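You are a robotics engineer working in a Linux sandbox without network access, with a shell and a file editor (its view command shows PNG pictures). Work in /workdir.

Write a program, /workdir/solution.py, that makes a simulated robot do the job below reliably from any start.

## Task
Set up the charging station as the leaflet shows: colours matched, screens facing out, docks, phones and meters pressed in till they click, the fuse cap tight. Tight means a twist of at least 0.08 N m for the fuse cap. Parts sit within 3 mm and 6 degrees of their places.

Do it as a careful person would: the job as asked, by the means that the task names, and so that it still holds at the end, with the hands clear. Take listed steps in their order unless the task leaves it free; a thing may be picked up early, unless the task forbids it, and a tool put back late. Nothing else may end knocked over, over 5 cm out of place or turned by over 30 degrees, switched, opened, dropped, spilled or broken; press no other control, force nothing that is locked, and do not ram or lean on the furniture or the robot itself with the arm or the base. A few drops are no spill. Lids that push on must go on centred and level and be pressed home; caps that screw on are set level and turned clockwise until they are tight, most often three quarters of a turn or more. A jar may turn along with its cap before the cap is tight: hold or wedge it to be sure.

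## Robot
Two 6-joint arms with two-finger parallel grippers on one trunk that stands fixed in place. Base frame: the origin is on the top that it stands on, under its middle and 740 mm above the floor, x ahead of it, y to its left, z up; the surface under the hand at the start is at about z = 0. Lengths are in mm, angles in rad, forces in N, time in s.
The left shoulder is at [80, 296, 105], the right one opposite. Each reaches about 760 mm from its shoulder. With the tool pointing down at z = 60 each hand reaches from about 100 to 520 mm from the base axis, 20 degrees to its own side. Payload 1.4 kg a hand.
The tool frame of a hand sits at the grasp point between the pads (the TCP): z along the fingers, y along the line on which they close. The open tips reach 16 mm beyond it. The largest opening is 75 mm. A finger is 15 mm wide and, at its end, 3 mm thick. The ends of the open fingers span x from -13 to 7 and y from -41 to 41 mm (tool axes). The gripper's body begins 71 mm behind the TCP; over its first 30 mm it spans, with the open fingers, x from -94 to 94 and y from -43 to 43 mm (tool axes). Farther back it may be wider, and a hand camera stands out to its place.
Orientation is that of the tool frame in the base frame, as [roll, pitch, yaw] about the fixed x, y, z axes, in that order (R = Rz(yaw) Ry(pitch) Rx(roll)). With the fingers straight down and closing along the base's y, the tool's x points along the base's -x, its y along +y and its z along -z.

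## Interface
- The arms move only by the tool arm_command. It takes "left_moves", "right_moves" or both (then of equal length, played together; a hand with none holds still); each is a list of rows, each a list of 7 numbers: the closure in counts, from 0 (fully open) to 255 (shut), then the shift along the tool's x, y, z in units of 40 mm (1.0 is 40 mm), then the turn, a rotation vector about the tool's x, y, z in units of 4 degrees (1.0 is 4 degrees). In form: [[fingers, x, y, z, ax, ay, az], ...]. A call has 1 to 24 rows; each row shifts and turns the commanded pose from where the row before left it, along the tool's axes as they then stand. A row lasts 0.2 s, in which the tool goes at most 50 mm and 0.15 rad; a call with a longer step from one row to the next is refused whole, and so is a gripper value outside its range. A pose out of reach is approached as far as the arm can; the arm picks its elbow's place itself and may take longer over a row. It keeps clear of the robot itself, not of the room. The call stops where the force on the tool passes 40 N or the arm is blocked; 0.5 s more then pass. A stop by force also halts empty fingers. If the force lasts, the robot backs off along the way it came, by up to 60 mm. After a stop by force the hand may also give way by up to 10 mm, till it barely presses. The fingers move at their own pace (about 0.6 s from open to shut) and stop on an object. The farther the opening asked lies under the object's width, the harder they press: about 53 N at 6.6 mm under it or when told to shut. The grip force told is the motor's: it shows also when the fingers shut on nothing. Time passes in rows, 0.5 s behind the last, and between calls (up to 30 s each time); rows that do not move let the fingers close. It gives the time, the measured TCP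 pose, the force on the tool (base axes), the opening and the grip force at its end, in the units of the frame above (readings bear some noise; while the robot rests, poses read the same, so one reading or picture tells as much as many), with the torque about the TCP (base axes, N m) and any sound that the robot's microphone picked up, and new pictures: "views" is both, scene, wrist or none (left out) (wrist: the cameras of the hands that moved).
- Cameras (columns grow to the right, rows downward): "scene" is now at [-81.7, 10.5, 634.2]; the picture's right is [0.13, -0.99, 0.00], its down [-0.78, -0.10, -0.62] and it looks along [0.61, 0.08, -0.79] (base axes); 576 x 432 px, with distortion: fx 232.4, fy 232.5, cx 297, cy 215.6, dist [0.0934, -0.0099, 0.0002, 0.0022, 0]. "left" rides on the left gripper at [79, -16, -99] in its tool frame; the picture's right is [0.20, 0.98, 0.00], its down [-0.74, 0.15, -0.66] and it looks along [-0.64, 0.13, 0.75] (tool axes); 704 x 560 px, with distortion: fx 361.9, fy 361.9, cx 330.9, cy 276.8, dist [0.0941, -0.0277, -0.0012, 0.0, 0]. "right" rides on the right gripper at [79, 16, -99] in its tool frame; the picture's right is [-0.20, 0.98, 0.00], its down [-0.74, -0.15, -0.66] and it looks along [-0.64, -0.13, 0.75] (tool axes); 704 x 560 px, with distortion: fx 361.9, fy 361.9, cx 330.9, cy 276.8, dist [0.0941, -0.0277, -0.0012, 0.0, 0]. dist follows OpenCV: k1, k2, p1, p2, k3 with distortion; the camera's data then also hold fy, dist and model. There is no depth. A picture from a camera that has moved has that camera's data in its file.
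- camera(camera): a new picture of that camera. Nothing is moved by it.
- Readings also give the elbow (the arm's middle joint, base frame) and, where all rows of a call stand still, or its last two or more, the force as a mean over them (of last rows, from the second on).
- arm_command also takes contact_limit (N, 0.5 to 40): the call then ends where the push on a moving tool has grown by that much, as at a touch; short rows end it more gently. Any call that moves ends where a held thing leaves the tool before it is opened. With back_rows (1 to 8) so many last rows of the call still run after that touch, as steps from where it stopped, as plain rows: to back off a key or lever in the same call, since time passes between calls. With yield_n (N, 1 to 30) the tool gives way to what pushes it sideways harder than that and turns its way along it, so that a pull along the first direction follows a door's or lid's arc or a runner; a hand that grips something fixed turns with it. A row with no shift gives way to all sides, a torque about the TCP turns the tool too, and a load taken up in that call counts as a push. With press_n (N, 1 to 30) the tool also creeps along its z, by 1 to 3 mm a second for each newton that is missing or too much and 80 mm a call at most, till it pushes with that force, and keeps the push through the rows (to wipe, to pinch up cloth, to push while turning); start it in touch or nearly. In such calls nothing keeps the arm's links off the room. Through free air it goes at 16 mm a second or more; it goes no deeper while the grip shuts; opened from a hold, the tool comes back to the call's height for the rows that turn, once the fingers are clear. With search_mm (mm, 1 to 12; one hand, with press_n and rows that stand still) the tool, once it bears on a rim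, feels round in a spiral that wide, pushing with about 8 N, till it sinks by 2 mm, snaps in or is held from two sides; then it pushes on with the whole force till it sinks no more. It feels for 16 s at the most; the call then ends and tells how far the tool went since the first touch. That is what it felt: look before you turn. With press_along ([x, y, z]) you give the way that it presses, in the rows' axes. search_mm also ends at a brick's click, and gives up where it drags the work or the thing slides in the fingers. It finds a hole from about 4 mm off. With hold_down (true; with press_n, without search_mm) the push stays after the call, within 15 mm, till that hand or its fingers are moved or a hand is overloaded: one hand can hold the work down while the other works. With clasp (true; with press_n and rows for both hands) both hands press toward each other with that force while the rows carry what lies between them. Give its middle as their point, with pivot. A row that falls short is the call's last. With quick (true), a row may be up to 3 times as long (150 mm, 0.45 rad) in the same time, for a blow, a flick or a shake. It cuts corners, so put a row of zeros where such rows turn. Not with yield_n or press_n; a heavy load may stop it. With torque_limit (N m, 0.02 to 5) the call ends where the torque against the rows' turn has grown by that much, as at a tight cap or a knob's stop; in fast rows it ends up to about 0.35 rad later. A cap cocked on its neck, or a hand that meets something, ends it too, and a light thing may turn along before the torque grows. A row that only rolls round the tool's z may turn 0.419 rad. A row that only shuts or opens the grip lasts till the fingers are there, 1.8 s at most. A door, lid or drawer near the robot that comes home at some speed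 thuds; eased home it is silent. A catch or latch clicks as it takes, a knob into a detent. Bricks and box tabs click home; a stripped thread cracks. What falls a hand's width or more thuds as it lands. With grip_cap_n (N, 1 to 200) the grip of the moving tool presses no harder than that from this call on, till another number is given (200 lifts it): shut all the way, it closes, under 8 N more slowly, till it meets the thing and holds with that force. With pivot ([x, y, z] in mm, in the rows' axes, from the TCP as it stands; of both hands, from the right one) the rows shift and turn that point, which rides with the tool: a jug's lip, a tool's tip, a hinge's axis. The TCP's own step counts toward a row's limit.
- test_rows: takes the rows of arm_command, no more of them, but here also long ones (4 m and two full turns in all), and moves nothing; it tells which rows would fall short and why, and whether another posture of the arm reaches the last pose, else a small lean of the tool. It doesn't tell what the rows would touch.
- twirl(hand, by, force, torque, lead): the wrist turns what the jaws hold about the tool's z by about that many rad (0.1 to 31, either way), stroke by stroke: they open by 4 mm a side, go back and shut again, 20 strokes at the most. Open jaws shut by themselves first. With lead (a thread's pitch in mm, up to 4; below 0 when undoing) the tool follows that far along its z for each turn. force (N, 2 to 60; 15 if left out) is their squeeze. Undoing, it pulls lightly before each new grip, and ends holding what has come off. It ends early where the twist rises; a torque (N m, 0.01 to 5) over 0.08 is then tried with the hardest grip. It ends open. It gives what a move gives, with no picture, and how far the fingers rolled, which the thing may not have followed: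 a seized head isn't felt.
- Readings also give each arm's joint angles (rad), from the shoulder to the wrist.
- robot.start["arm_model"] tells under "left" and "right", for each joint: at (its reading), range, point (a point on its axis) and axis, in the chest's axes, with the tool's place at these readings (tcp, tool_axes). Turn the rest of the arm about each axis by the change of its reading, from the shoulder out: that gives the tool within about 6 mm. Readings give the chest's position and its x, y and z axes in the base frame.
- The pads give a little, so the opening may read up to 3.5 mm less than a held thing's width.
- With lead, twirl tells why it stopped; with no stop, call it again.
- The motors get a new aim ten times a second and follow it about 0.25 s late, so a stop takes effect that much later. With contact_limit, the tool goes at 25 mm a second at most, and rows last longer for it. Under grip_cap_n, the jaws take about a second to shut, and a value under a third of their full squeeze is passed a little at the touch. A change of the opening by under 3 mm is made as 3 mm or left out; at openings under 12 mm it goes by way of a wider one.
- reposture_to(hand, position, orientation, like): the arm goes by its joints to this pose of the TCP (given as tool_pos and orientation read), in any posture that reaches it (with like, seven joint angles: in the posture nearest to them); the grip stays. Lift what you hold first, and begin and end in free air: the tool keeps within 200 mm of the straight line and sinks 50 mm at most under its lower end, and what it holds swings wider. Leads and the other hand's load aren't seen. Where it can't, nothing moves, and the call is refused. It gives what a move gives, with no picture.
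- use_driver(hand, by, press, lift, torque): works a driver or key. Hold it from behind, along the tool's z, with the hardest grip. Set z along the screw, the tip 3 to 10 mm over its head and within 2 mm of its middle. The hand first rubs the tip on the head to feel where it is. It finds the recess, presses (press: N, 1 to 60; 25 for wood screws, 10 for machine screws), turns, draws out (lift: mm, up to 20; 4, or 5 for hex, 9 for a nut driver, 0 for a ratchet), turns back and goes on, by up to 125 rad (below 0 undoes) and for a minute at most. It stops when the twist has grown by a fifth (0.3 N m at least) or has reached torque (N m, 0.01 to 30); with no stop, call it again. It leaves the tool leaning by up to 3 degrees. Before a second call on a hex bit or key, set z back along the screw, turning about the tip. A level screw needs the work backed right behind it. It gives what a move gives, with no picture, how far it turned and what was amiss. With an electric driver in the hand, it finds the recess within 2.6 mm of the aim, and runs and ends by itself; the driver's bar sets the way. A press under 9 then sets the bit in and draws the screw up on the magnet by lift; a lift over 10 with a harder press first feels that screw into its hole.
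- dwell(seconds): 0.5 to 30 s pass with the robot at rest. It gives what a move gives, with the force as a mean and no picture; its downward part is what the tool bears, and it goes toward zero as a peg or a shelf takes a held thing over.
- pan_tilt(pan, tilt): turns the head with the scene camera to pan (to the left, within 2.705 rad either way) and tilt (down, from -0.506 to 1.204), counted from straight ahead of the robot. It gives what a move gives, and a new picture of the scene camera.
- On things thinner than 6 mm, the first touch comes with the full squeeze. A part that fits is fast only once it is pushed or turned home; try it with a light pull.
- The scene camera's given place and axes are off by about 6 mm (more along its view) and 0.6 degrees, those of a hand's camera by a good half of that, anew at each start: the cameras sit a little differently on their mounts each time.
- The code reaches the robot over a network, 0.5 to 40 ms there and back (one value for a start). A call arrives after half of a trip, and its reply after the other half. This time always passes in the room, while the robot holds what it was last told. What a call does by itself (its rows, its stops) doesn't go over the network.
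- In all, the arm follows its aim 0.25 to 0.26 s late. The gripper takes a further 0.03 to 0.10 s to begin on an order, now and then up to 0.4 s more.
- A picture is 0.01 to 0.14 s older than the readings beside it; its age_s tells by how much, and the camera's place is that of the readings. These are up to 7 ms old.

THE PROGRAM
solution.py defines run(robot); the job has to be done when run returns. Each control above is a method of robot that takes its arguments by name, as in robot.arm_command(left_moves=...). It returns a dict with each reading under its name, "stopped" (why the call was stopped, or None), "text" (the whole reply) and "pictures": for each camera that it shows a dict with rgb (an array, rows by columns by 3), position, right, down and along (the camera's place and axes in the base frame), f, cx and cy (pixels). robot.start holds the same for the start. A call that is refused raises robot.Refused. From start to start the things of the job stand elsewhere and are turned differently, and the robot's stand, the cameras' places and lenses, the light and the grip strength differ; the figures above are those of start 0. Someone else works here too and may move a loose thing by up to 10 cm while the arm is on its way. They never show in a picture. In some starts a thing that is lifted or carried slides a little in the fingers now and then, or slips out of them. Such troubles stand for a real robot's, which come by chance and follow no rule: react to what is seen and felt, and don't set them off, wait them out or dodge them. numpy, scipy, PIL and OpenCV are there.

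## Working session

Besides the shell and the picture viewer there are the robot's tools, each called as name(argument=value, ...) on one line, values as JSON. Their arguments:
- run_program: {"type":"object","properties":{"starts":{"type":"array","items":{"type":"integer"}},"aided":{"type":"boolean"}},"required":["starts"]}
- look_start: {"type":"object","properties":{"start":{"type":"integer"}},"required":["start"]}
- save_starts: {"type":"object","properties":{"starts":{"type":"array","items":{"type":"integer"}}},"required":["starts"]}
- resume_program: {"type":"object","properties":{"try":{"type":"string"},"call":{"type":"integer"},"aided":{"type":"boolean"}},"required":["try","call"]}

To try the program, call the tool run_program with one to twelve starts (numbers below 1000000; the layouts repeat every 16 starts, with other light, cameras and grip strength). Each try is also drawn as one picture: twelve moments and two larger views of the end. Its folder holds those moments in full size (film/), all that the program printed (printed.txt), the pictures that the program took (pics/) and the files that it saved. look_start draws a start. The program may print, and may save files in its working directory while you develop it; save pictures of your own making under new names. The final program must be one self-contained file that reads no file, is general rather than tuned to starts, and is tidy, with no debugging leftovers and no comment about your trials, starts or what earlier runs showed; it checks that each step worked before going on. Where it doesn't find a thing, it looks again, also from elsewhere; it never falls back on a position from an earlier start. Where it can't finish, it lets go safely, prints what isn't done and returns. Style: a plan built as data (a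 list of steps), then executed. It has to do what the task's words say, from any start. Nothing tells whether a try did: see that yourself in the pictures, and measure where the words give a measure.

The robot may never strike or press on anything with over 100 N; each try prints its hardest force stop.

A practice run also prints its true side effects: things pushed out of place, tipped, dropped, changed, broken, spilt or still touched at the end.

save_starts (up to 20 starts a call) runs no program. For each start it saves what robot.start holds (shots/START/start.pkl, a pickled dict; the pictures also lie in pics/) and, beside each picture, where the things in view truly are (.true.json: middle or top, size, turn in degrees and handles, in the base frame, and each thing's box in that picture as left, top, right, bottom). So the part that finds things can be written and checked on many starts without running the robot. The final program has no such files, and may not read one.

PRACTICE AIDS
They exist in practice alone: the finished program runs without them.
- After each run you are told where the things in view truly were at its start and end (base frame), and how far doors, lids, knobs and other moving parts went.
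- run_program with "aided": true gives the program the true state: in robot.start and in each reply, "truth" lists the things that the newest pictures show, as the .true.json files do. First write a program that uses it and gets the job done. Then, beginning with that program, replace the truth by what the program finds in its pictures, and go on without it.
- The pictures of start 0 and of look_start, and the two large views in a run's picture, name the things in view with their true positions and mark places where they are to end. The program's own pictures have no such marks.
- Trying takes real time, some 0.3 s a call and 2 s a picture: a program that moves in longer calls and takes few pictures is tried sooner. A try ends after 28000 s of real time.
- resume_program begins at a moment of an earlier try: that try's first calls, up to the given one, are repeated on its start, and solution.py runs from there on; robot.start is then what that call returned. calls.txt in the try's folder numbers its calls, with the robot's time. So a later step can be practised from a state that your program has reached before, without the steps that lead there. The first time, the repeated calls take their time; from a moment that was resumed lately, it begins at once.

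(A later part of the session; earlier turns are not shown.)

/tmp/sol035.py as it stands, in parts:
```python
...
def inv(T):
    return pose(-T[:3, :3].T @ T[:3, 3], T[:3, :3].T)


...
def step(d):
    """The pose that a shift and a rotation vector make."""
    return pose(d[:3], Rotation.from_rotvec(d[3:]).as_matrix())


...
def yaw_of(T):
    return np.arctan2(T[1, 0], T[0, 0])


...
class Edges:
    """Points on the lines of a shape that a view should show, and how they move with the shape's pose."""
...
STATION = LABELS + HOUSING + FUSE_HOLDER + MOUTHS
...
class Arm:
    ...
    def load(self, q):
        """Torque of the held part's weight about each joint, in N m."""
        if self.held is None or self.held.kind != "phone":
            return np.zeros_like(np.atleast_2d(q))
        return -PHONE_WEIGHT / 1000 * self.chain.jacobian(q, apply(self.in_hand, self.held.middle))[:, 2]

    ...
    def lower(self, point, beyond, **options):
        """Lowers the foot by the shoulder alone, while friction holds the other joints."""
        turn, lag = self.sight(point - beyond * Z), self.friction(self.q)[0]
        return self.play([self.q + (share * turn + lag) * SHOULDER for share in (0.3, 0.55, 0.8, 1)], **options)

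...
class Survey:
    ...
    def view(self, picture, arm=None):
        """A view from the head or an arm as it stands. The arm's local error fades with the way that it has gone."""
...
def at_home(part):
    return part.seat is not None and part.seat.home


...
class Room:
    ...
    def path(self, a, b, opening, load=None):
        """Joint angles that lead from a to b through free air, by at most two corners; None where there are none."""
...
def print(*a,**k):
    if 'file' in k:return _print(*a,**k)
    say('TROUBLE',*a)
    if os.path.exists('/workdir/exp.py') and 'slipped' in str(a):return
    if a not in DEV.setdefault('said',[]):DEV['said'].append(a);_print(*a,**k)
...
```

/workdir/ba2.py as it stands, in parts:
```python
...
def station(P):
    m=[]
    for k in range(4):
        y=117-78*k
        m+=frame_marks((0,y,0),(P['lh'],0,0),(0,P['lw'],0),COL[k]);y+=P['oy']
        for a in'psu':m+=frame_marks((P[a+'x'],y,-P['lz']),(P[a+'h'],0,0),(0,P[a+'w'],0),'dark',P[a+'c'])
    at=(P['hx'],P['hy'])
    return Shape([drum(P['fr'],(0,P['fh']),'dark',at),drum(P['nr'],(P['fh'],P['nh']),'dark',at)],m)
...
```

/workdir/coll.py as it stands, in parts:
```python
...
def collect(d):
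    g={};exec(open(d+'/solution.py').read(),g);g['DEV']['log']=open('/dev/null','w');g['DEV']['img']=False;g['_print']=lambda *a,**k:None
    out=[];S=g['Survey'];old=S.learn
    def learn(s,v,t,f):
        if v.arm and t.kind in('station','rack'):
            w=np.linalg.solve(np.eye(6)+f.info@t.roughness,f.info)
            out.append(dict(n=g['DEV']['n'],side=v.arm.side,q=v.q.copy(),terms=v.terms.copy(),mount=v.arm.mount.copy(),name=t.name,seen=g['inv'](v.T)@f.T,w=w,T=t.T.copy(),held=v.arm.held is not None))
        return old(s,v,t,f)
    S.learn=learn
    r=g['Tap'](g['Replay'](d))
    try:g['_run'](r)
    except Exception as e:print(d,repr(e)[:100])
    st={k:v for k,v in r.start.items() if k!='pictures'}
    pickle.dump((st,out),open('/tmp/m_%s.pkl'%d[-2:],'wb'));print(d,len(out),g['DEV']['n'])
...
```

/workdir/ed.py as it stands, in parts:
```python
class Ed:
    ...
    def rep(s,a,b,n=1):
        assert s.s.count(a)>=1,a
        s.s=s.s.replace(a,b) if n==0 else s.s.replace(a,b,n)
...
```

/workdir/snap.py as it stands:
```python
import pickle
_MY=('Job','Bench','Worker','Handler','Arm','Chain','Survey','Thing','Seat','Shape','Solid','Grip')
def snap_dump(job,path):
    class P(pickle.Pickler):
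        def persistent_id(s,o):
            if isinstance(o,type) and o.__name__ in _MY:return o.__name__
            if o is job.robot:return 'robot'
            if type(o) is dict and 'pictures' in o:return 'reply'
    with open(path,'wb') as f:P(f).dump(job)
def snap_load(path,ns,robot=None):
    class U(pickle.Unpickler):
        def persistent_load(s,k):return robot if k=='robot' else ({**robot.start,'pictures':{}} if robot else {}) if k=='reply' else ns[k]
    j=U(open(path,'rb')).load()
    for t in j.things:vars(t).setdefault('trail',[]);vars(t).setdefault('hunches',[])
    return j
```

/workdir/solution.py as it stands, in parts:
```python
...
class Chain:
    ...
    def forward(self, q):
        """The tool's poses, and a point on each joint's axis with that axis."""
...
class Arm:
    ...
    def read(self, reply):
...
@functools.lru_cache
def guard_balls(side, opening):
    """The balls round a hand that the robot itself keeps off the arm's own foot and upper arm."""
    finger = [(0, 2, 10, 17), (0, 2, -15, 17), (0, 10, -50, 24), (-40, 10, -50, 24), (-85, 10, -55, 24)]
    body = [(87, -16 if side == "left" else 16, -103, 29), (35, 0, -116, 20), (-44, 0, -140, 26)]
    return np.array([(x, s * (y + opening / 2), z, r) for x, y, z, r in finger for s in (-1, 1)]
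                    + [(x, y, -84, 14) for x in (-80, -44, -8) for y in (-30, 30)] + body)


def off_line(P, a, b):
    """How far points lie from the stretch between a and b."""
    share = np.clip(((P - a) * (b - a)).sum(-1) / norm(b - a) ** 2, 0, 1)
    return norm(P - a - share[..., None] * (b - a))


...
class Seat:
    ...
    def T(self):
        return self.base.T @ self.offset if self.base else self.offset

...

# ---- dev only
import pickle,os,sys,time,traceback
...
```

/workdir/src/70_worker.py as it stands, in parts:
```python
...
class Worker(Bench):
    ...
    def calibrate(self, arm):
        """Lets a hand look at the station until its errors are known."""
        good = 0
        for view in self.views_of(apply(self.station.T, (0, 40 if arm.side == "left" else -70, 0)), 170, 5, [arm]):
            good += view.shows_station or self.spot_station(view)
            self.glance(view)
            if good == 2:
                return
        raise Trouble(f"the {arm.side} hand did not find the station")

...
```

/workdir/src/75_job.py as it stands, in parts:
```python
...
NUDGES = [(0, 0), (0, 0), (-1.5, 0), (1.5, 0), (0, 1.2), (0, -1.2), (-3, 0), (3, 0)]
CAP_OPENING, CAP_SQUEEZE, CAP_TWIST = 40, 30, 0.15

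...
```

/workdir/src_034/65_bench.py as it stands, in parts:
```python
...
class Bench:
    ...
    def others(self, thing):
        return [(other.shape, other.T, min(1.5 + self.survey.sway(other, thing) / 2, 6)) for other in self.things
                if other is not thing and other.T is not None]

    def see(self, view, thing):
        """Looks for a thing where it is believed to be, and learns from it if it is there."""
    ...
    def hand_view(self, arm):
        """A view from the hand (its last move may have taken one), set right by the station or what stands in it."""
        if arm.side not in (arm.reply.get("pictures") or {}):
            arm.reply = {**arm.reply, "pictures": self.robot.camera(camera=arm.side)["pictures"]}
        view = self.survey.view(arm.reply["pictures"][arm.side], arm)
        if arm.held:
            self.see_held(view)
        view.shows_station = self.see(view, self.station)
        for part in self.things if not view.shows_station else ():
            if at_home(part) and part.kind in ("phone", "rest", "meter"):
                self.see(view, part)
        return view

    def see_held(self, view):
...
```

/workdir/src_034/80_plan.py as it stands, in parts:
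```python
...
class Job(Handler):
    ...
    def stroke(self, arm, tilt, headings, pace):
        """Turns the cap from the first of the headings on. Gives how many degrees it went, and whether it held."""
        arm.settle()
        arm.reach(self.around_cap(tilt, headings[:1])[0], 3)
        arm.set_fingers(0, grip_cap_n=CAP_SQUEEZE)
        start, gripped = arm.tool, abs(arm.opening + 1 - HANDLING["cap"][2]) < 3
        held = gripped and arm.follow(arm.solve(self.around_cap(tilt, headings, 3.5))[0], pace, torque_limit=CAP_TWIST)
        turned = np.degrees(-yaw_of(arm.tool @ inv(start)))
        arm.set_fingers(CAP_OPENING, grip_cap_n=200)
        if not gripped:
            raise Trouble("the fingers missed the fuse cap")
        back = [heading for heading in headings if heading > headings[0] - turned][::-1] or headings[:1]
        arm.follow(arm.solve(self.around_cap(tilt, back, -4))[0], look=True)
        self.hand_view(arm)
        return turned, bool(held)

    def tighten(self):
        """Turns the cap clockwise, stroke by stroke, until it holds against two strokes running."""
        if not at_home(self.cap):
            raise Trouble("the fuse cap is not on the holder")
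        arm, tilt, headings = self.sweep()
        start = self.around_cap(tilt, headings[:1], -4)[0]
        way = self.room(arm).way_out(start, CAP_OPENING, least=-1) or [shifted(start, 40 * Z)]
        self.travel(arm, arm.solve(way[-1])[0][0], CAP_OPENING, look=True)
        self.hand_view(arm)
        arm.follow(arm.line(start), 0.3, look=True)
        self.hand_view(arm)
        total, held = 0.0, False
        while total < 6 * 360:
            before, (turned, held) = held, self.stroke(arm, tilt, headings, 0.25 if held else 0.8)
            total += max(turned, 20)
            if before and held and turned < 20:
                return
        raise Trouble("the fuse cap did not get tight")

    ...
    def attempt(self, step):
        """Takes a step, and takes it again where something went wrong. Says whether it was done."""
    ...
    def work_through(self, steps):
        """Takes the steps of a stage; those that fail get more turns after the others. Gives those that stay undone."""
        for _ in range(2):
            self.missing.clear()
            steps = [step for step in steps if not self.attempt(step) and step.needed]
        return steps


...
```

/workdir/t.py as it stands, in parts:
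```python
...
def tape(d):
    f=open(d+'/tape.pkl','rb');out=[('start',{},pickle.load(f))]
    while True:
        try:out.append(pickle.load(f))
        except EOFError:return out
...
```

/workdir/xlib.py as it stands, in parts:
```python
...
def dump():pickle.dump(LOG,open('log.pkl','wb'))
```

```bash
cd /workdir && cat > /tmp/el.py <<'E'
import pickle,numpy as np,glob,os
rows=[]
for d in sorted(glob.glob('runs/0[23][0-9]_*')):
    if not os.path.exists(d+'/tape.pkl'):continue
    try:
        f=open(d+'/tape.pkl','rb');st=pickle.load(f);n=0
    except Exception:continue
    while True:
        try:name,k,r=pickle.load(f)
        except Exception:break
        n+=1
        for s in('left','right'):
            if s+'_joint angles' not in r:continue
            q=r[s+'_joint angles'];hit=("%s hand out of reach"%s in r['text']) and 'body' in r['text']
            if (q[3]>2.3 and (s+'_moves' in k)) or hit:rows.append((d[5:],n,s,hit,q,r[s+'_finger_gap'],st))
pickle.dump([x[:6] for x in rows],open('/tmp/el.pkl','wb'))
print(len(rows),sum(x[3] for x in rows))
for x in rows:
    if x[3]:print(x[:3],np.round(x[4],2),x[5])
ok=[x for x in rows if not x[3]];ok.sort(key=lambda x:-x[4][3])
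seen=set()
for x in ok:
    if x[0] in seen:continue
    seen.add(x[0]);print('ok',x[:3],np.round(x[4],2),x[5])
    if len(seen)>25:break
E
timeout 560 python /tmp/el.py | cut -c1-140 | tail -70
```

```text
('029_start63', 872, 'left') [-0.02 -0.39  0.    2.42  0.51  1.6  -0.  ] 23.1
('029_start63', 873, 'left') [-0.02 -0.39  0.    2.42  0.51  1.6  -0.  ] 23.1
('029_start63', 874, 'left') [-0.02 -0.39  0.    2.42  0.51  1.6  -0.  ] 23.1
('029_start63', 875, 'left') [-0.02 -0.39  0.    2.42  0.51  1.6  -0.  ] 23.1
('029_start63', 876, 'left') [-0.02 -0.39  0.    2.42  0.51  1.6  -0.  ] 23.1
('029_start63', 877, 'left') [-0.02 -0.39  0.    2.42  0.51  1.6  -0.  ] 23.1
('029_start63', 901, 'left') [-0.03 -0.39  0.    2.42  0.52  1.58 -0.01] 23.1
('029_start63', 902, 'left') [-0.03 -0.39  0.    2.42  0.51  1.58 -0.01] 23.1
('029_start63', 903, 'left') [-0.03 -0.39  0.    2.42  0.51  1.58 -0.01] 23.1
('029_start63', 904, 'left') [-0.03 -0.39  0.    2.42  0.51  1.58 -0.01] 23.1
('029_start63', 905, 'left') [-0.03 -0.39  0.    2.42  0.51  1.58 -0.01] 23.1
('029_start63', 906, 'left') [-0.03 -0.39  0.    2.42  0.51  1.58 -0.01] 23.1
('029_start63', 907, 'left') [-0.03 -0.39  0.    2.42  0.51  1.58 -0.01] 23.1
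('029_start63', 931, 'left') [-0.02 -0.38  0.    2.41  0.52  1.59 -0.  ] 23.1
('029_start63', 932, 'left') [-0.02 -0.38  0.    2.41  0.52  1.59 -0.  ] 23.1
('029_start63', 933, 'left') [-0.02 -0.38  0.    2.41  0.52  1.59 -0.  ] 23.1
('029_start63', 934, 'left') [-0.02 -0.38  0.    2.41  0.52  1.59 -0.  ] 23.1
('029_start63', 935, 'left') [-0.02 -0.38  0.    2.41  0.52  1.59 -0.  ] 23.1
('029_start63', 936, 'left') [-0.02 -0.38  0.    2.41  0.52  1.59 -0.  ] 23.1
('029_start63', 937, 'left') [-0.02 -0.38  0.    2.41  0.52  1.59 -0.  ] 23.1
('029_start63', 961, 'left') [-0.03 -0.39  0.    2.42  0.51  1.58 -0.01] 23.1
('029_start63', 962, 'left') [-0.03 -0.39  0.    2.42  0.51  1.58 -0.01] 23.1
('029_start63', 963, 'left') [-0.03 -0.39  0.    2.42  0.51  1.58 -0.01] 23.1
('029_start63', 964, 'left') [-0.03 -0.39  0.    2.42  0.51  1.58 -0.01] 23.1
('029_start63', 965, 'left') [-0.03 -0.39  0.    2.42  0.51  1.58 -0.01] 23.1
('029_start63', 966, 'left') [-0.03 -0.39  0.    2.42  0.51  1.58 -0.01] 23.1
('029_start63', 967, 'left') [-0.03 -0.39  0.    2.42  0.51  1.58 -0.01] 23.1
('029_start63', 991, 'left') [-0.03 -0.39  0.    2.42  0.51  1.58 -0.  ] 23.1
('029_start63', 992, 'left') [-0.03 -0.39  0.    2.42  0.51  1.58 -0.  ] 23.1
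('029_start63', 993, 'left') [-0.03 -0.39  0.    2.42  0.51  1.58 -0.  ] 23.1
('029_start63', 994, 'left') [-0.03 -0.39  0.    2.42  0.51  1.58 -0.  ] 23.1
('029_start63', 995, 'left') [-0.03 -0.39  0.    2.42  0.51  1.58 -0.  ] 23.1
('029_start63', 996, 'left') [-0.03 -0.39  0.    2.42  0.51  1.58 -0.  ] 23.1
('029_start63', 997, 'left') [-0.03 -0.39  0.    2.42  0.51  1.58 -0.  ] 23.1
('029_start63', 1020, 'left') [-0.04 -0.38  0.    2.4   0.52  1.57 -0.01] 23.1
('029_start63', 1021, 'left') [-0.04 -0.38  0.    2.4   0.52  1.57 -0.01] 23.1
('029_start63', 1022, 'left') [-0.04 -0.38  0.    2.4   0.52  1.57 -0.01] 23.1
('029_start63', 1023, 'left') [-0.04 -0.38  0.    2.4   0.52  1.57 -0.01] 23.1
('029_start63', 1024, 'left') [-0.04 -0.38  0.    2.4   0.52  1.57 -0.01] 23.1
('029_start63', 1025, 'left') [-0.04 -0.38  0.    2.4   0.52  1.57 -0.01] 23.1
('029_start63', 1026, 'left') [-0.04 -0.38  0.    2.4   0.52  1.57 -0.01] 23.1
('034_start100', 313, 'left') [-0.77 -0.44  0.    2.46  1.24  1.62  1.04] 45.2
('034_start100', 314, 'left') [-0.77 -0.44  0.    2.47  1.23  1.62  1.05] 45.2
('036_start154', 396, 'left') [-0.1  -0.78  0.    2.47  0.72  1.41 -0.2 ] 75.0
ok ('027_start42', 619, 'left') [-0.15 -0.97  0.    2.88 -0.19  1.25 -0.12] 57.5
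ok ('028_start33', 691, 'left') [ 0.26 -0.78  0.    2.84 -0.27  1.78  0.04] 57.2
ok ('030_start66', 194, 'left') [ 0.44 -0.46  0.    2.82 -0.29  1.93  0.24] 39.4
ok ('027_start47', 312, 'left') [ 0.2  -1.01  0.    2.79  0.6   1.94 -1.4 ] 74.9
ok ('036_start144', 130, 'right') [ 0.07 -0.77  0.    2.78  0.08  1.7   0.2 ] 70.5
ok ('034_start128', 135, 'right') [ 0.07 -0.57  0.    2.76 -0.09  1.7   0.18] 69.9
ok ('029_start48', 129, 'right') [ 0.08 -0.56  0.    2.74 -0.07  1.72  0.2 ] 49.3
ok ('030_start64', 18, 'right') [ 0.08 -0.56  0.    2.73 -0.06  1.72  0.2 ] 49.2
ok ('020_start32', 130, 'right') [ 0.07 -0.55  0.    2.72 -0.04  1.71  0.2 ] 60.4
ok ('027_start33', 3970, 'right') [-0.01 -0.7   0.    2.71  0.34  1.51 -0.02] 35.2
ok ('020_start37', 107, 'right') [ 0.04 -0.34  0.    2.71 -0.39  1.58 -0.06] 60.5
ok ('026_start35', 103, 'left') [ 0.3  -0.87  0.    2.7   0.96  1.92  0.79] 27.2
ok ('028_start42', 443, 'left') [-0.06 -0.76  0.    2.67  0.21  1.4  -0.13] 57.5
ok ('030_start69', 228, 'left') [ 1.13 -0.73  0.    2.67  0.89  1.92  0.8 ] 51.0
ok ('031_start73', 347, 'left') [ 1.36 -0.4   0.    2.66  0.11  1.8   0.24] 51.4
ok ('022_start40', 376, 'left') [ 0.63 -0.5   0.    2.65  0.37  1.49 -0.13] 39.1
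ok ('034_start126', 441, 'left') [ 0.14 -0.61  0.    2.65  0.68  1.96  0.66] 60.0
ok ('030_start70', 243, 'left') [ 0.77 -0.63  0.    2.65  0.95  2.15  1.37] 38.9
ok ('036_start150', 367, 'left') [ 0.76 -0.62  0.    2.64  0.95  2.14  1.38] 59.9
ok ('033_start118', 384, 'left') [ 0.76 -0.62  0.    2.64  0.95  2.14  1.37] 39.1
ok ('028_start36', 39, 'right') [ 0.87 -0.59  0.    2.64  0.91  1.82  0.75] 32.8
ok ('035_start134', 365, 'left') [ 0.77 -0.62  0.    2.64  0.96  2.14  1.38] 60.0
ok ('022_start38', 368, 'left') [ 0.76 -0.61  0.    2.64  0.96  2.14  1.38] 51.0
ok ('029_start54', 397, 'left') [ 0.76 -0.62  0.    2.64  0.95  2.15  1.37] 51.0
ok ('022_start34', 362, 'left') [ 0.09 -0.52  0.    2.62  0.6   1.07 -0.82] 39.1
ok ('026_start50', 54, 'left') [ 1.32 -0.58  0.    2.62  0.82  2.09  1.11] 38.9
```

```bash
cd /workdir && python - <<'E'
import pickle,numpy as np
src=open('solution.py').read();g={};exec(src[:src.index('# ---- dev only')],g)
st=pickle.load(open('runs/036_start154/tape.pkl','rb'))
class R:start=st
arms={s:g['Arm'](R,s) for s in('left','right')}
rows=pickle.load(open('/tmp/el.pkl','rb'))
def off(x):
    a=arms[x[2]];q=np.array(x[4])[g['JOINTS']];T,j,_=a.chain.forward(q)
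    balls,foot=g['guard_balls'](a.side,round(x[5])),j[0,0]*(1,1,0)
    P=balls[:,:3]@T[0,:3,:3].T+T[0,:3,3]
    o1=g['off_line'](P,foot,foot+82*g['Z'])-66-balls[:,3];o2=g['off_line'](P,j[0,1],j[0,2])-38-balls[:,3]
    return o1.min(),balls[o1.argmin()],o2.min(),balls[o2.argmin()]
seen=set()
for x in rows:
    if x[3] and x[0] not in seen:
        seen.add(x[0]);o=off(x);print(x[:3],np.round(x[4],2),x[5],'foot %.1f'%o[0],o[1].round(),'upper %.1f'%o[2],o[3].round())
ok=[(off(x),x) for x in rows if not x[3] and x[5]>55]
ok.sort(key=lambda t:t[0][2]);seen=set()
for o,x in ok:
    if x[0] in seen:continue
    seen.add(x[0]);print('ok',x[:3],np.round(x[4],2),x[5],'foot %.1f'%o[0],o[1].round(),'upper %.1f'%o[2],o[3].round())
    if len(seen)>7:break
E
```

```text
('022_start36', 309, 'left') [-0.46 -0.62  0.    2.26  1.36  1.6  -0.14] 74.9 foot 26.3 [  0. -40.  10.  17.] upper -19.5 [  87.  -16. -103.   29.]
('022_start42', 378, 'left') [-0.1  -0.76  0.    2.47  0.72  1.42 -0.19] 69.1 foot -1.5 [  87.  -16. -103.   29.] upper -2.1 [  87.  -16. -103.   29.]
('026_start40', 156, 'right') [ 1.82 -0.34  0.    2.56  1.19  2.03 -1.16] 27.0 foot 14.4 [-40.  24. -50.  24.] upper 26.9 [-40.  24. -50.  24.]
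('026_start47', 85, 'left') [ 0.2  -0.63  0.    2.48  1.22  1.94  1.29] 51.1 foot -0.2 [  0.  36. -50.  24.] upper 3.4 [  0.  36. -50.  24.]
('027_start42', 382, 'left') [-0.09 -0.76  0.    2.48  0.72  1.42 -0.19] 69.1 foot -2.6 [  87.  -16. -103.   29.] upper -3.0 [  87.  -16. -103.   29.]
('028_start42', 389, 'left') [-0.09 -0.76  0.    2.48  0.71  1.43 -0.19] 69.1 foot -2.6 [  87.  -16. -103.   29.] upper -2.8 [  87.  -16. -103.   29.]
('029_start63', 513, 'left') [-0.03 -0.39  0.    2.41  0.52  1.58 -0.  ] 23.1 foot 44.6 [  87.  -16. -103.   29.] upper 50.2 [  87.  -16. -103.   29.]
('034_start100', 313, 'left') [-0.77 -0.44  0.    2.46  1.24  1.62  1.04] 45.2 foot -2.8 [  0.  32. -50.  24.] upper 1.8 [  0.  32. -50.  24.]
('036_start154', 396, 'left') [-0.1  -0.78  0.    2.47  0.72  1.41 -0.2 ] 75.0 foot -2.5 [  87.  -16. -103.   29.] upper -3.3 [  87.  -16. -103.   29.]
ok ('036_start154', 398, 'left') [-0.1  -0.78  0.    2.47  0.72  1.41 -0.2 ] 75.0 foot -2.4 [  87.  -16. -103.   29.] upper -3.1 [  87.  -16. -103.   29.]
ok ('022_start42', 381, 'left') [-0.09 -0.77  0.    2.48  0.72  1.42 -0.19] 69.1 foot -2.2 [  87.  -16. -103.   29.] upper -2.7 [  87.  -16. -103.   29.]
ok ('027_start42', 385, 'left') [-0.09 -0.76  0.    2.48  0.71  1.42 -0.19] 69.1 foot -2.3 [  87.  -16. -103.   29.] upper -2.7 [  87.  -16. -103.   29.]
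ok ('028_start42', 392, 'left') [-0.09 -0.76  0.    2.48  0.7   1.43 -0.19] 69.1 foot -1.4 [  87.  -16. -103.   29.] upper -1.6 [  87.  -16. -103.   29.]
ok ('029_start58', 379, 'left') [-0.07 -0.67  0.    2.47  0.69  1.45 -0.19] 69.0 foot 1.9 [  87.  -16. -103.   29.] upper 2.7 [  87.  -16. -103.   29.]
ok ('034_start122', 373, 'left') [-0.06 -0.6   0.    2.47  0.7   1.46 -0.18] 74.9 foot 1.7 [  87.  -16. -103.   29.] upper 3.2 [  87.  -16. -103.   29.]
ok ('035_start138', 393, 'left') [-0.06 -0.6   0.    2.46  0.7   1.47 -0.18] 57.4 foot 2.2 [  87.  -16. -103.   29.] upper 3.7 [  87.  -16. -103.   29.]
ok ('026_start40', 124, 'left') [-0.61 -0.74  0.    2.39  1.18  1.4  -1.  ] 75.0 foot 16.6 [  0. -48. -50.  24.] upper 16.0 [  0. -48. -50.  24.]
```

```bash
cd /workdir && cat > /tmp/e.py <<'E'
import sys;sys.path.insert(0,'/workdir')
from ed import Ed
with Ed('65_bench.py') as e:
    e.rep('''        """A view from the hand (its last move may have taken one), set right by the station or what stands in it."""
''','''        """A view from the hand (its last move may have taken one), set right by the station or what stands in it.

        A sliver of the station comes second, because its edges look like those of the mat.
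        """
''')
    e.rep('''        view.shows_station = self.see(view, self.station)
        for part in self.things if not view.shows_station else ():
            if at_home(part) and part.kind in ("phone", "rest", "meter"):
                self.see(view, part)
        return view
''','''        standing = [part for part in self.things if at_home(part) and part.kind in ("phone", "rest", "meter")]
        sliver = Edges(view, STATION, self.station.T, self.others(self.station), 2.5).count < 110
        landmarks = (standing, [self.station]) if sliver else ([self.station], standing)
        view.is_set = any(sum(self.see(view, thing) for thing in things) for things in landmarks)
        return view
''')
with Ed('70_worker.py') as e:
    e.rep('view.shows_station or','view.is_set or')
with Ed('80_plan.py') as e:
    e.rep('''        for _ in range(2):
            self.missing.clear()
            steps = [step for step in steps if not self.attempt(step) and step.needed]
        return steps
''','''        for turn in itertools.count():
            self.missing.clear()
            left = [step for step in steps if not self.attempt(step) and step.needed]
            if not left or turn and len(left) == len(steps):
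                return left
            steps = left
''')
E
python /tmp/e.py && grep -n shows_station src/*.py devtail.py; python build.py; cat /tmp/sl2.py | head -30; grep -h "LOST" runs/0[23]*/log.txt 2>/dev/null | wc -l; for d in runs/0[23]*; do [ -f $d/exp.py ] && continue; [ -f $d/log.txt ] && grep -H "LOST" $d/log.txt; done | cut -c1-110
```

```text
2582 lines
import re,glob,os
import numpy as np
for d in sorted(glob.glob('/workdir/runs/02[7-9]_*')+glob.glob('/workdir/runs/03[3-9]_*')):
    if os.path.exists(d+'/exp.py') or not os.path.exists(d+'/log.txt'):continue
    part=None;since=None;ev=[];tc=0
    for l in open(d+'/log.txt'):
        m=re.match(r'\s*([\d.]+) #(\d+) (.*)',l)
        if not m:continue
        t,n,x=float(m[1]),int(m[2]),m[3]
        if x.startswith('ROUTE'):part=x[6:x.index('[')].strip();since=None;low=False;tl=re.search(r"'(t\d+)",x)[1]
        if 'fingers 0 ' in x:since=(n,t);low=False
        if 'lower' in x:low=True
        if 'held True' in x and since:
            v=np.array(re.search(r'\[(.*)\]',x)[1].split(),float)
            if abs(v[2])>4.5 and not low:ev.append('%s %s +%d calls %.0fs dz %.0f'%(part,tl,n-since[0],t-since[1],v[2]))
        if 'left the tool' in x and since:ev.append('SLIP %s %s +%d calls %.1fs %s'%(part,tl,n-since[0],t-since[1],re.search(r'row \d+',x)[0]))
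    if ev:print(os.path.basename(d),'; '.join(ev))
98
runs/022_start33/log.txt:1033.2 #605 LOST blue phone [462.77 259.53  30.15]
runs/022_start34/log.txt: 626.6 #350 LOST blue dock [278.13 282.23  26.61]
runs/022_start44/log.txt: 529.8 #282 LOST yellow dock [346.15 114.34  64.89]
runs/022_start45/log.txt: 978.5 #550 LOST blue phone [522.39 262.65  26.59]
runs/022_start46/log.txt: 602.5 #324 LOST yellow dock [282.71 355.04  62.64]
runs/027_start33/log.txt: 201.7 #123 LOST fuse cap [ 431.22 -339.37   42.  ]
runs/027_start33/log.txt:1268.5 #570 LOST back rest [456.39  32.3   52.81]
runs/027_start36/log.txt: 608.3 #318 LOST green dock [203.75 263.56  43.19]
runs/027_start36/log.txt: 840.9 #450 LOST red phone [409.28 354.35  46.52]
runs/027_start47/log.txt: 243.8 #126 LOST fuse cap [408.1    4.21  46.77]
runs/028_start35/log.txt: 620.0 #334 LOST yellow dock [213.56   3.68  25.83]
runs/028_start46/log.txt: 670.1 #346 LOST yellow dock [198.81 455.34  10.77]
runs/029_start59/log.txt: 507.1 #271 LOST red dock [452.62 198.17  51.09]
runs/029_start63/log.txt: 667.5 #364 LOST blue dock [262.37 207.95  73.83]
runs/033_start112/log.txt: 483.3 #259 LOST red dock [180.89  38.66  40.64]
runs/034_start135/log.txt: 646.8 #345 LOST yellow dock [268.11 308.24  22.4 ]
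runs/034_start135/log.txt: 940.1 #524 LOST blue phone [441.31 413.89 109.46]
runs/035_start131/log.txt: 593.7 #340 LOST yellow dock [254.7  105.98  57.7 ]
runs/035_start133/log.txt: 273.6 #134 LOST back rest [ 413.43 -287.8    37.29]
runs/036_start149/log.txt: 629.0 #342 LOST green dock [372.25 119.76  78.33]
runs/036_start154/log.txt: 896.4 #528 LOST yellow phone [451.6  279.05  48.37]
```

```bash
cd /workdir && python /tmp/sl2.py | cut -c1-230; ls -d runs/02[7-9]_* runs/03[3-9]_* | while read d; do [ -f $d/exp.py ] || echo $d; done | wc -l
```

```text
027_start33 SLIP fuse cap t16 +84 calls 129.8s row 11; SLIP back rest t40 +4 calls 8.3s row 16
027_start34 back rest t48 +6 calls 10s dz -5
027_start36 SLIP green dock t36 +4 calls 7.3s row 16; SLIP red phone t28 +1 calls 2.1s row 7
027_start42 blue phone t60 +1 calls 2s dz 5
027_start44 blue phone t36 +6 calls 13s dz -7
027_start47 yellow phone t28 +6 calls 11s dz -7
028_start33 blue phone t52 +4 calls 9s dz -6; meter t32 +4 calls 6s dz -12
028_start35 back rest t52 +3 calls 8s dz -5; SLIP yellow dock t32 +2 calls 2.7s row 3; yellow phone t28 +3 calls 7s dz -5
028_start46 SLIP yellow dock t24 +6 calls 15.4s row 4
028_start47 meter t40 +1 calls 1s dz -8
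029_start58 green dock t28 +4 calls 7s dz -5
029_start59 SLIP red dock t32 +5 calls 8.4s row 6
029_start60 green dock t44 +5 calls 12s dz -10
029_start63 SLIP blue dock t24 +5 calls 12.8s row 6; green phone t24 +3 calls 7s dz -6
033_start112 SLIP red dock t36 +3 calls 7.8s row 23; blue dock t32 +1 calls 1s dz 7
033_start115 green dock t20 +1 calls 1s dz 6; green dock t36 +1 calls 1s dz 6
033_start116 green dock t36 +1 calls 1s dz 6
033_start117 fuse cap t24 +1 calls 1s dz 5; fuse cap t24 +2 calls 2s dz 10; fuse cap t24 +5 calls 9s dz 8
033_start120 back rest t28 +1 calls 2s dz 8; back rest t28 +3 calls 6s dz 10; back rest t28 +6 calls 9s dz 9; yellow dock t32 +1 calls 1s dz 6; blue dock t28 +1 calls 1s dz 7
033_start127 fuse cap t32 +1 calls 1s dz 14; green dock t32 +1 calls 1s dz 5
034_start119 back rest t64 +1 calls 2s dz -14
034_start122 fuse t20 +6 calls 8s dz -6
034_start123 fuse cap t24 +1 calls 1s dz 10
034_start124 red dock t24 +4 calls 9s dz 5
034_start129 blue phone t60 +1 calls 2s dz -5
034_start135 SLIP yellow dock t32 +2 calls 2.6s row 3; SLIP blue phone t32 +3 calls 5.6s row 5
035_start119 fuse cap t24 +1 calls 1s dz 7; back rest t44 +3 calls 6s dz -6
035_start131 green dock t16 +1 calls 1s dz 5; SLIP yellow dock t32 +4 calls 6.7s row 10
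035_start133 back rest t32 +1 calls 2s dz 10; SLIP back rest t32 +2 calls 2.6s row 1; green dock t36 +3 calls 5s dz -11; green dock t36 +6 calls 9s dz 5; blue dock t32 +1 calls 1s dz 6
035_start137 green dock t40 +5 calls 13s dz -11; green dock t40 +8 calls 16s dz 8; blue dock t48 +5 calls 11s dz 7; blue dock t48 +8 calls 14s dz -10
035_start140 back rest t32 +1 calls 2s dz -7; green dock t44 +5 calls 12s dz 9
035_start142 blue phone t28 +3 calls 9s dz -5
036_start144 red dock t48 +6 calls 10s dz -12; blue phone t52 +3 calls 9s dz -6
036_start145 SLIP fuse cap t16 +4 calls 21.4s row 7; SLIP fuse cap t16 +4 calls 21.4s row 7; SLIP fuse cap t16 +3 calls 17.3s row 24; SLIP fuse cap t16 +3 calls 17.3s row 24
036_start149 SLIP green dock t36 +4 calls 5.6s row 6; blue dock t32 +1 calls 1s dz 5
036_start150 green phone t32 +6 calls 10s dz -5
036_start152 red dock t32 +6 calls 9s dz 8
036_start153 blue dock t48 +5 calls 11s dz 7; blue dock t48 +8 calls 14s dz -10
036_start154 back rest t40 +1 calls 2s dz -10; SLIP yellow phone t32 +1 calls 1.8s row 6
75
```

```bash
cd /workdir && grep -n "STROKE\|TEXT\|STEP\|fingers" runs/036_start145/log.txt | sed -n '/tightening/,/back rest/p' | cut -c1-250; grep -h "STROKE" runs/03[3-6]_*/log.txt | wc -l;  for d in runs/03[3-6]_*; do [ -f $d/log.txt ] && echo $(basename $d) $(grep -h STROKE $d/log.txt | sed 's/.*STROKE (\(np.float64(\)\?\(-\?[0-9]*\)\.[0-9e-]*)\?, \([TF]\).*/\2\3/' ); done | cut -c1-100
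```

```text
95: 100.0 #56 STEP tightening the fuse cap
101: 109.7 #62     fingers 0 20.5 26.3
103: 118.8 #65     fingers 40 39.5 0.1
106: 124.9 #67 STROKE (np.float64(140.09418979256296), False) [0.03, 0.0, -0.03]
108: 128.3 #70     fingers 0 20.5 25.8
110: 136.3 #73     fingers 40 40.5 0.2
113: 142.4 #75 STROKE (np.float64(139.97550153750896), False) [-0.01, -0.06, 0.0]
115: 146.1 #78     fingers 0 20.5 30.9
117: 157.1 #81     fingers 40 40.5 0.0
120: 163.2 #83 STROKE (np.float64(140.09945250356878), False) [-0.02, -0.02, 0.01]
122: 166.6 #86     fingers 0 20.5 31.0
124: 177.5 #89     fingers 40 40.5 0.0
127: 183.6 #91 STROKE (np.float64(139.847966879987), False) [-0.02, 0.01, -0.06]
129: 187.0 #94     fingers 0 20.5 31.0
131: 197.8 #97     fingers 40 40.5 0.0
134: 204.0 #99 STROKE (np.float64(140.03122339875924), False) [-0.01, -0.02, -0.04]
136: 207.5 #102     fingers 0 20.5 31.5
138: 216.4 #105     fingers 40 39.5 0.1
141: 222.7 #107 STROKE (np.float64(139.9656318418476), False) [0.0, 0.0, -0.05]
143: 226.1 #110     fingers 0 21.0 25.5
145: 235.8 #113     fingers 40 39.8 0.0
148: 241.9 #115 STROKE (np.float64(139.9049307241583), False) [-0.05, -0.03, -0.01]
150: 245.3 #118     fingers 0 21.0 25.7
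151: 249.6 #119    TEXT arm_command stopped in row 16 (right hand): the torque grew by the amount asked; the commanded pose is now the measured one ['stopped in row 16 (right hand): the torque grew by the amount asked; the commanded pose is now the m
153: 250.6 #120     fingers 40 40.0 0.2
156: 254.2 #121 STROKE (np.float64(73.43110368695973), True) [-0.03, -0.02, -0.02]
158: 257.7 #124     fingers 0 21.0 31.0
159: 279.1 #128    TEXT arm_command stopped in row 7 (right hand): the held thing left the tool; the commanded pose is now the measured one ['stopped in row 7 (right hand): the held thing left the tool; the commanded pose is now the measured one']
161: 280.1 #129     fingers 40 39.8 0.0
164: 285.4 #130 STROKE (np.float64(128.27582370700833), True) [-0.03, 0.0, -0.07]
166: 289.0 #133     fingers 0 21.0 25.3
167: 306.3 #136    TEXT arm_command stopped in row 24 (right hand): the held thing left the tool; the commanded pose is now the measured one ['stopped in row 24 (right hand): the held thing left the tool; the commanded pose is now the measured one']
169: 307.4 #137     fingers 40 40.0 0.1
172: 312.4 #138 STROKE (np.float64(117.10761407331155), True) [-0.01, -0.05, 0.03]
174: 315.8 #141     fingers 0 21.0 31.1
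175: 317.1 #142    TEXT arm_command stopped in row 4 (right hand): the torque grew by the amount asked; the commanded pose is now the measured one ['stopped in row 4 (right hand): the torque grew by the amount asked; the commanded pose is now the mea
177: 318.0 #143     fingers 40 40.0 0.1
180: 319.2 #144 STROKE (np.float64(1.0381245245256627), True) [-0.09, -0.01, -0.04]
181: 319.2 #144 STEP fetching the red dock
182: 319.2 #144 STEP fetching the yellow dock
183: 319.2 #144 STEP fetching the green dock
184: 319.2 #144 STEP fetching the blue dock
185: 319.2 #144 STEP the red bay's back rest
443
033_start100 139F 139F 139F 139F 140F 139F 139F 85T 93T 1T
033_start112 139F 139F 139F 140F 139F 139F 139F 77T 11T
033_start113 139F 140F 140F 139F 139F 140F 140F 82T 34T 0T
033_start114 139F 140F 139F 139F 139F 139F 139F 87T 12T
033_start115 140F 140F 139F 139F 140F 139F 140F 76T 8T
033_start116 139F 139F 139F 139F 139F 139F 139F 91T 10T
033_start117 139F 139F 140F 139F 139F 139F 139F 85T 1T
033_start118 139F 139F 140F 139F 139F 139F 139F 84T 0T
033_start119 139F 139F 140F 139F 139F 139F 139F 77T 9T
033_start120 139F 140F 140F 139F 139F 140F 139F 88T 9T
033_start121 140F 140F 140F 139F 139F 139F 139F 81T 0T
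033_start127 139F 139F 139F 140F 139F 139F 139F 92T 1T
034_start100 139F 139F 140F 139F 139F 139F 139F 93T 1T
034_start116 139F 139F 139F 139F 139F 139F 139F 85T 10T
034_start119 139F 139F 139F 139F 139F 139F 139F 88T 7T
034_start122 139F 139F 140F 139F 140F 139F 139F 82T 0T
034_start123 139F 139F 139F 139F 139F 139F 139F 76T 8T
034_start124 139F 140F 139F 139F 139F 139F 139F 86T 10T
034_start125 140F 140F 139F 139F 139F 139F 139F 95T 21T 1T
034_start126 129F 129F 129F 129F 129F 129F 129F 129F 42T 41T 4T
034_start128 139F 139F 139F 140F 140F 139F 139F 68T 3T
034_start129 139F 140F 139F 139F 139F 139F 139F 77T 17T
034_start132 139F 139F 139F 139F 139F 139F 139F 86T 15T
034_start135 139F 139F 139F 139F 139F 139F 140F 89T 50T 11T
035_start119 139F 139F 139F 139F 140F 139F 139F 79T 16T
035_start130 140F 139F 139F 140F 140F 140F 140F 60T 139F 2T 3T
035_start131 139F 139F 139F 140F 140F 140F 140F 79T 11T
035_start133 139F 140F 140F 140F 140F 140F 140F 82T 6T
035_start134 139F 140F 139F 139F 139F 139F 139F 87T 4T
035_start136 139F 140F 139F 140F 139F 139F 139F 87T 0T
035_start137 139F 140F 139F 139F 139F 140F 140F 85T 139F 2T 139F 2T 2T
035_start138 139F 140F 139F 139F 139F 139F 139F 85T 0T
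035_start139 139F 140F 139F 139F 139F 139F 139F 81T 0T
035_start140 113T 140F 139F 139F 139F 139F 139F 102T 12T
035_start141 140F 139F 140F 140F 139F 140F 139F 82T 4T
035_start142 129F 129F 129F 129F 129F 129F 129F 129F 37T 41T 0T
036_start144 139F 139F 139F 140F 139F 140F 139F 82T 6T
036_start145 140F 139F 140F 139F 140F 139F 139F 73T 128T 117T 1T
036_start146 139F 139F 140F 139F 140F 139F 140F 70T 22T 1T
036_start147 140F 139F 139F 139F 139F 139F 140F 86T 1T
036_start148 139F 139F 139F 139F 139F 139F 139F 86T 54T 13T
036_start149 139F 139F 139F 140F 139F 139F 140F 82T 11T
036_start150 139F 139F 140F 139F 139F 139F 139F 86T 0T
036_start151 139F 139F 139F 139F 139F 139F 139F 101T 138F 1T 0T
036_start152 139F 139F 139F 139F 139F 140F 139F 87T 5T
036_start153 139F 139F 139F 139F 140F 139F 139F 89T 9T
036_start154 139F 139F 139F 139F 139F 139F 139F 81T 3T
```

```bash
cd /workdir && cat > /tmp/tq.py <<'E'
import pickle,numpy as np,sys
for d in sys.argv[1:]:
    f=open('runs/%s/tape.pkl'%d,'rb');st=pickle.load(f);n=0;print(d)
    while n<175:
        try:name,k,r=pickle.load(f)
        except EOFError:break
        n+=1
        if 'torque_limit' in k:
            s='left' if 'left_moves' in k else 'right'
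            if n>108:print(n,len(k[s+'_moves']),'M',r[s+'_moment'],'F',r[s+'_contact_force'],'gap',r[s+'_finger_gap'],'grip',r[s+'_grip_force'],'yaw %.0f'%np.degrees(r[s+'_orientation'][2]),(r['stopped'] or '')[:60],[l for l in r['text'].splitlines() if l.lower().startswith('heard')])
E
python /tmp/tq.py 035_start137 036_start145 036_start151 | cut -c1-200
```

```text
035_start137
115 24 M [-0.06, 0.09, 0.07] F [3.0, 0.5, 1.4] gap 20.5 grip 26.5 yaw 128  []
116 6 M [-0.1, 0.11, 0.06] F [2.8, 1.9, -0.4] gap 20.5 grip 26.3 yaw 109  []
123 24 M [-0.11, 0.06, 0.04] F [3.5, 2.1, 1.5] gap 20.8 grip 26.4 yaw 127  []
124 6 M [0.0, 0.15, 0.06] F [3.4, 0.8, 2.6] gap 20.5 grip 25.8 yaw 109  []
131 24 M [-0.06, 0.12, 0.05] F [3.3, 1.4, 1.0] gap 20.8 grip 26.2 yaw 128  []
132 6 M [-0.01, 0.06, 0.06] F [3.5, 1.2, -0.2] gap 20.8 grip 26.3 yaw 109  []
139 24 M [-0.13, 0.05, 0.01] F [-0.1, 0.0, -0.9] gap 21.1 grip 26.8 yaw 164 stopped in row 18 (right hand): the torque grew by the amoun []
145 24 M [0.06, 0.06, 0.33] F [-1.8, -0.2, -0.1] gap 20.3 grip 25.7 yaw -147  []
146 24 M [0.03, -0.02, 0.41] F [3.3, 0.5, 0.2] gap 20.3 grip 27.4 yaw 174  []
147 24 M [-0.05, 0.03, 0.45] F [4.7, 1.8, 1.0] gap 20.5 grip 27.8 yaw 135  []
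148 15 M [-0.01, -0.01, 0.13] F [3.5, 1.4, 1.0] gap 20.5 grip 28.4 yaw 110  []
155 24 M [-0.02, 0.07, -0.13] F [-0.6, 0.9, 1.2] gap 20.5 grip 26.6 yaw -112 stopped in row 3 (right hand): the torque grew by the amount []
161 24 M [-0.01, -0.01, 0.28] F [-4.0, -0.7, 0.2] gap 20.3 grip 25.8 yaw -147  []
162 24 M [-0.01, -0.03, 0.41] F [2.9, 0.4, 2.5] gap 20.3 grip 26.2 yaw 174  []
163 24 M [-0.08, 0.02, 0.42] F [3.4, 0.3, 1.4] gap 20.5 grip 27.1 yaw 134  []
164 15 M [0.01, 0.01, 0.09] F [3.5, 1.8, 0.8] gap 20.5 grip 27.5 yaw 110  []
171 24 M [-0.04, 0.03, -0.19] F [0.9, 0.6, 1.3] gap 20.3 grip 26.4 yaw -112 stopped in row 3 (right hand): the torque grew by the amount []
036_start145
111 24 M [-0.06, 0.02, 0.03] F [2.7, 1.2, 0.0] gap 20.8 grip 30.8 yaw 127  []
112 6 M [-0.05, 0.18, 0.06] F [3.7, 0.9, 0.7] gap 20.8 grip 31.0 yaw 108  []
119 24 M [-0.08, 0.01, -0.21] F [-0.5, 1.8, 0.0] gap 21.0 grip 32.1 yaw 175 stopped in row 16 (right hand): the torque grew by the amoun []
125 24 M [0.0, 0.0, 0.35] F [-3.8, -0.4, -0.3] gap 21.0 grip 31.5 yaw -148  []
126 24 M [0.06, -0.05, 0.26] F [4.7, -0.2, 1.9] gap 21.0 grip 31.5 yaw 172  []
127 24 M [0.06, 0.0, 0.14] F [3.4, -1.1, 1.7] gap 18.8 grip 25.5 yaw 131  []
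128 15 M [-0.01, -0.02, 0.02] F [0.1, -0.6, -0.4] gap 0.8 grip 0.4 yaw 120 stopped in row 7 (right hand): the held thing left the tool; []
134 24 M [0.01, -0.01, 0.3] F [-4.3, -0.5, 0.3] gap 21.0 grip 31.2 yaw -148  []
135 24 M [0.08, -0.03, 0.29] F [4.8, 0.4, 1.4] gap 20.8 grip 29.5 yaw 173  []
136 24 M [0.02, -0.03, 0.02] F [0.0, -0.7, 0.0] gap 0.0 grip 41.1 yaw 131 stopped in row 24 (right hand): the held thing left the tool []
142 24 M [-0.01, 0.0, -0.04] F [-0.7, 0.2, 0.2] gap 21.0 grip 31.2 yaw -113 stopped in row 4 (right hand): the torque grew by the amount []
036_start151
112 24 M [0.08, -0.16, 0.09] F [-4.5, 3.1, 0.4] gap 21.2 grip 26.8 yaw 97  []
113 6 M [0.08, -0.09, 0.01] F [-4.6, 3.2, -1.1] gap 21.2 grip 26.6 yaw 79  []
120 24 M [0.06, -0.06, 0.06] F [-4.2, 2.5, -1.1] gap 21.2 grip 27.0 yaw 97  []
121 6 M [-0.02, -0.12, 0.08] F [-5.8, 3.7, -0.2] gap 21.2 grip 26.9 yaw 79  []
128 24 M [-0.02, -0.16, 0.06] F [-5.0, 2.7, 0.6] gap 20.9 grip 27.9 yaw 97  []
129 6 M [0.06, -0.13, 0.09] F [-4.9, 1.9, -0.8] gap 20.9 grip 28.0 yaw 79  []
136 24 M [0.03, 0.0, 0.01] F [0.0, -0.9, -0.4] gap 20.7 grip 25.7 yaw 117 stopped in row 21 (left hand): the torque grew by the amount []
142 24 M [0.07, 0.05, 0.39] F [2.9, -2.0, -0.5] gap 20.7 grip 29.6 yaw -177  []
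143 24 M [0.02, 0.01, 0.38] F [2.1, -3.1, 0.1] gap 20.7 grip 31.0 yaw 143  []
144 24 M [0.02, -0.06, 0.38] F [-4.3, 0.7, 0.2] gap 20.9 grip 31.7 yaw 103  []
145 15 M [0.02, -0.08, 0.44] F [-5.3, 1.9, -0.1] gap 20.5 grip 28.1 yaw 80  []
152 24 M [0.03, 0.0, -0.15] F [-2.6, 0.6, -0.3] gap 20.7 grip 27.4 yaw -144 stopped in row 3 (left hand): the torque grew by the amount  []
158 24 M [-0.02, 0.04, 0.02] F [-1.1, 2.3, 0.1] gap 20.7 grip 26.5 yaw -143 stopped in row 4 (left hand): the torque grew by the amount  []
```

```bash
cd /workdir && cat > /tmp/tq2.py <<'E'
import pickle,numpy as np,sys,glob,os
free=[];slow=[]
for d in sorted(glob.glob('runs/03[3-6]_*')):
    if not os.path.exists(d+'/tape.pkl'):continue
    f=open(d+'/tape.pkl','rb');st=pickle.load(f);n=0;seen=False;prev=False
    while n<260:
        try:name,k,r=pickle.load(f)
        except EOFError:break
        n+=1
        if 'torque_limit' in k:
            s='left' if 'left_moves' in k else 'right'
            if r['stopped']:seen=True
            elif not seen:free.append(r[s+'_moment'][2])
            elif not prev and d[-3:]!='140':slow.append(r[s+'_moment'][2])
        prev='torque_limit' in k
print(len(free),np.percentile(free,[0,1,50,99,100]));print(np.sort(slow))
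E
python /tmp/tq2.py
```

```text
648 [-0.02  0.    0.04  0.09  0.11]
[0.07 0.25 0.26 0.27 0.28 0.3  0.31 0.32 0.33 0.35 0.39]
```

```bash
cd /workdir && python /tmp/tq.py 035_start130 | cut -c1-150; cat > /tmp/e.py <<'E'
import sys;sys.path.insert(0,'/workdir')
from ed import Ed
with Ed('75_job.py') as e:
    e.rep('CAP_OPENING, CAP_SQUEEZE, CAP_TWIST = 40, 30, 0.15','CAP_OPENING, CAP_SQUEEZE = 40, 30\nCAP_TWIST, CAP_GRIND = 0.15, 0.21  # N m: the twist that ends a stroke, and that of fingers sliding round a tight cap')
with Ed('80_plan.py') as e:
    e.rep('''        """Turns the cap from the first of the headings on. Gives how many degrees it went, and whether it held."""
''','''        """Turns the cap through the headings. Gives how many degrees it went, and whether it then held."""
''')
    e.rep('''        turned = np.degrees(-yaw_of(arm.tool @ inv(start)))
''','''        turned, twist = np.degrees(-yaw_of(arm.tool @ inv(start))), arm.reply[arm.side + "_moment"][2]
''')
    e.rep('''        return turned, bool(held)
''','''        return (0, True) if twist > CAP_GRIND else (turned, "torque" in (held or ""))
''')
    e.rep('''            before, (turned, held) = held, self.stroke(arm, tilt, headings, 0.25 if held else 0.8)
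''','''            before = held
            turned, held = self.stroke(arm, tilt, *((headings[:4], 0.25) if before else (headings, 0.8)))
''')
E
python /tmp/e.py; python build.py; grep -n "def tighten" -A22 src/80_plan.py
```

```text
035_start130
115 24 M [0.06, -0.16, 0.03] F [1.4, 0.9, 0.0] gap 20.5 grip 28.6 yaw 126  []
116 6 M [-0.04, -0.23, 0.02] F [1.6, 2.3, 0.2] gap 20.5 grip 28.7 yaw 107  []
123 24 M [0.09, -0.06, -0.08] F [-1.4, 0.3, 0.1] gap 20.5 grip 28.6 yaw -173 stopped in row 13 (right hand): the torque grew by the amoun []
129 24 M [0.05, 0.03, 0.31] F [-2.7, -1.6, 0.2] gap 20.5 grip 26.9 yaw -150  []
130 24 M [0.05, 0.0, 0.43] F [3.3, 1.2, 1.3] gap 20.5 grip 26.9 yaw 172  []
131 24 M [0.03, -0.03, 0.41] F [2.8, 0.7, 1.8] gap 20.7 grip 28.5 yaw 132  []
132 15 M [-0.01, -0.09, 0.13] F [1.9, 0.8, -0.3] gap 20.7 grip 28.0 yaw 108  []
139 24 M [-0.01, -0.08, -0.16] F [-0.4, 0.3, 1.7] gap 20.5 grip 29.8 yaw -115 stopped in row 3 (right hand): the torque grew by the amount []
145 24 M [-0.02, -0.02, 0.04] F [1.6, -0.5, 0.7] gap 20.5 grip 29.8 yaw -117 stopped in row 6 (right hand): the torque grew by the amount []
2584 lines
47:    def tighten(self):
48-        """Turns the cap clockwise, stroke by stroke, until it holds against two strokes running."""
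49-        if not at_home(self.cap):
50-            raise Trouble("the fuse cap is not on the holder")
51-        arm, tilt, headings = self.sweep()
52-        start = self.around_cap(tilt, headings[:1], -4)[0]
53-        way = self.room(arm).way_out(start, CAP_OPENING, least=-1) or [shifted(start, 40 * Z)]
54-        self.travel(arm, arm.solve(way[-1])[0][0], CAP_OPENING, look=True)
55-        self.hand_view(arm)
56-        arm.follow(arm.line(start), 0.3, look=True)
57-        self.hand_view(arm)
58-        total, held = 0.0, False
59-        while total < 6 * 360:
60-            before = held
61-            turned, held = self.stroke(arm, tilt, *((headings[:4], 0.25) if before else (headings, 0.8)))
62-            total += max(turned, 20)
63-            if before and held and turned < 20:
64-                return
65-        raise Trouble("the fuse cap did not get tight")
66-
67-    def fetch(self, bay):
68-        """Brings a dock forward if it lies behind the station, where the back rests would bar the way to it."""
69-        dock = self.docks[bay]
```

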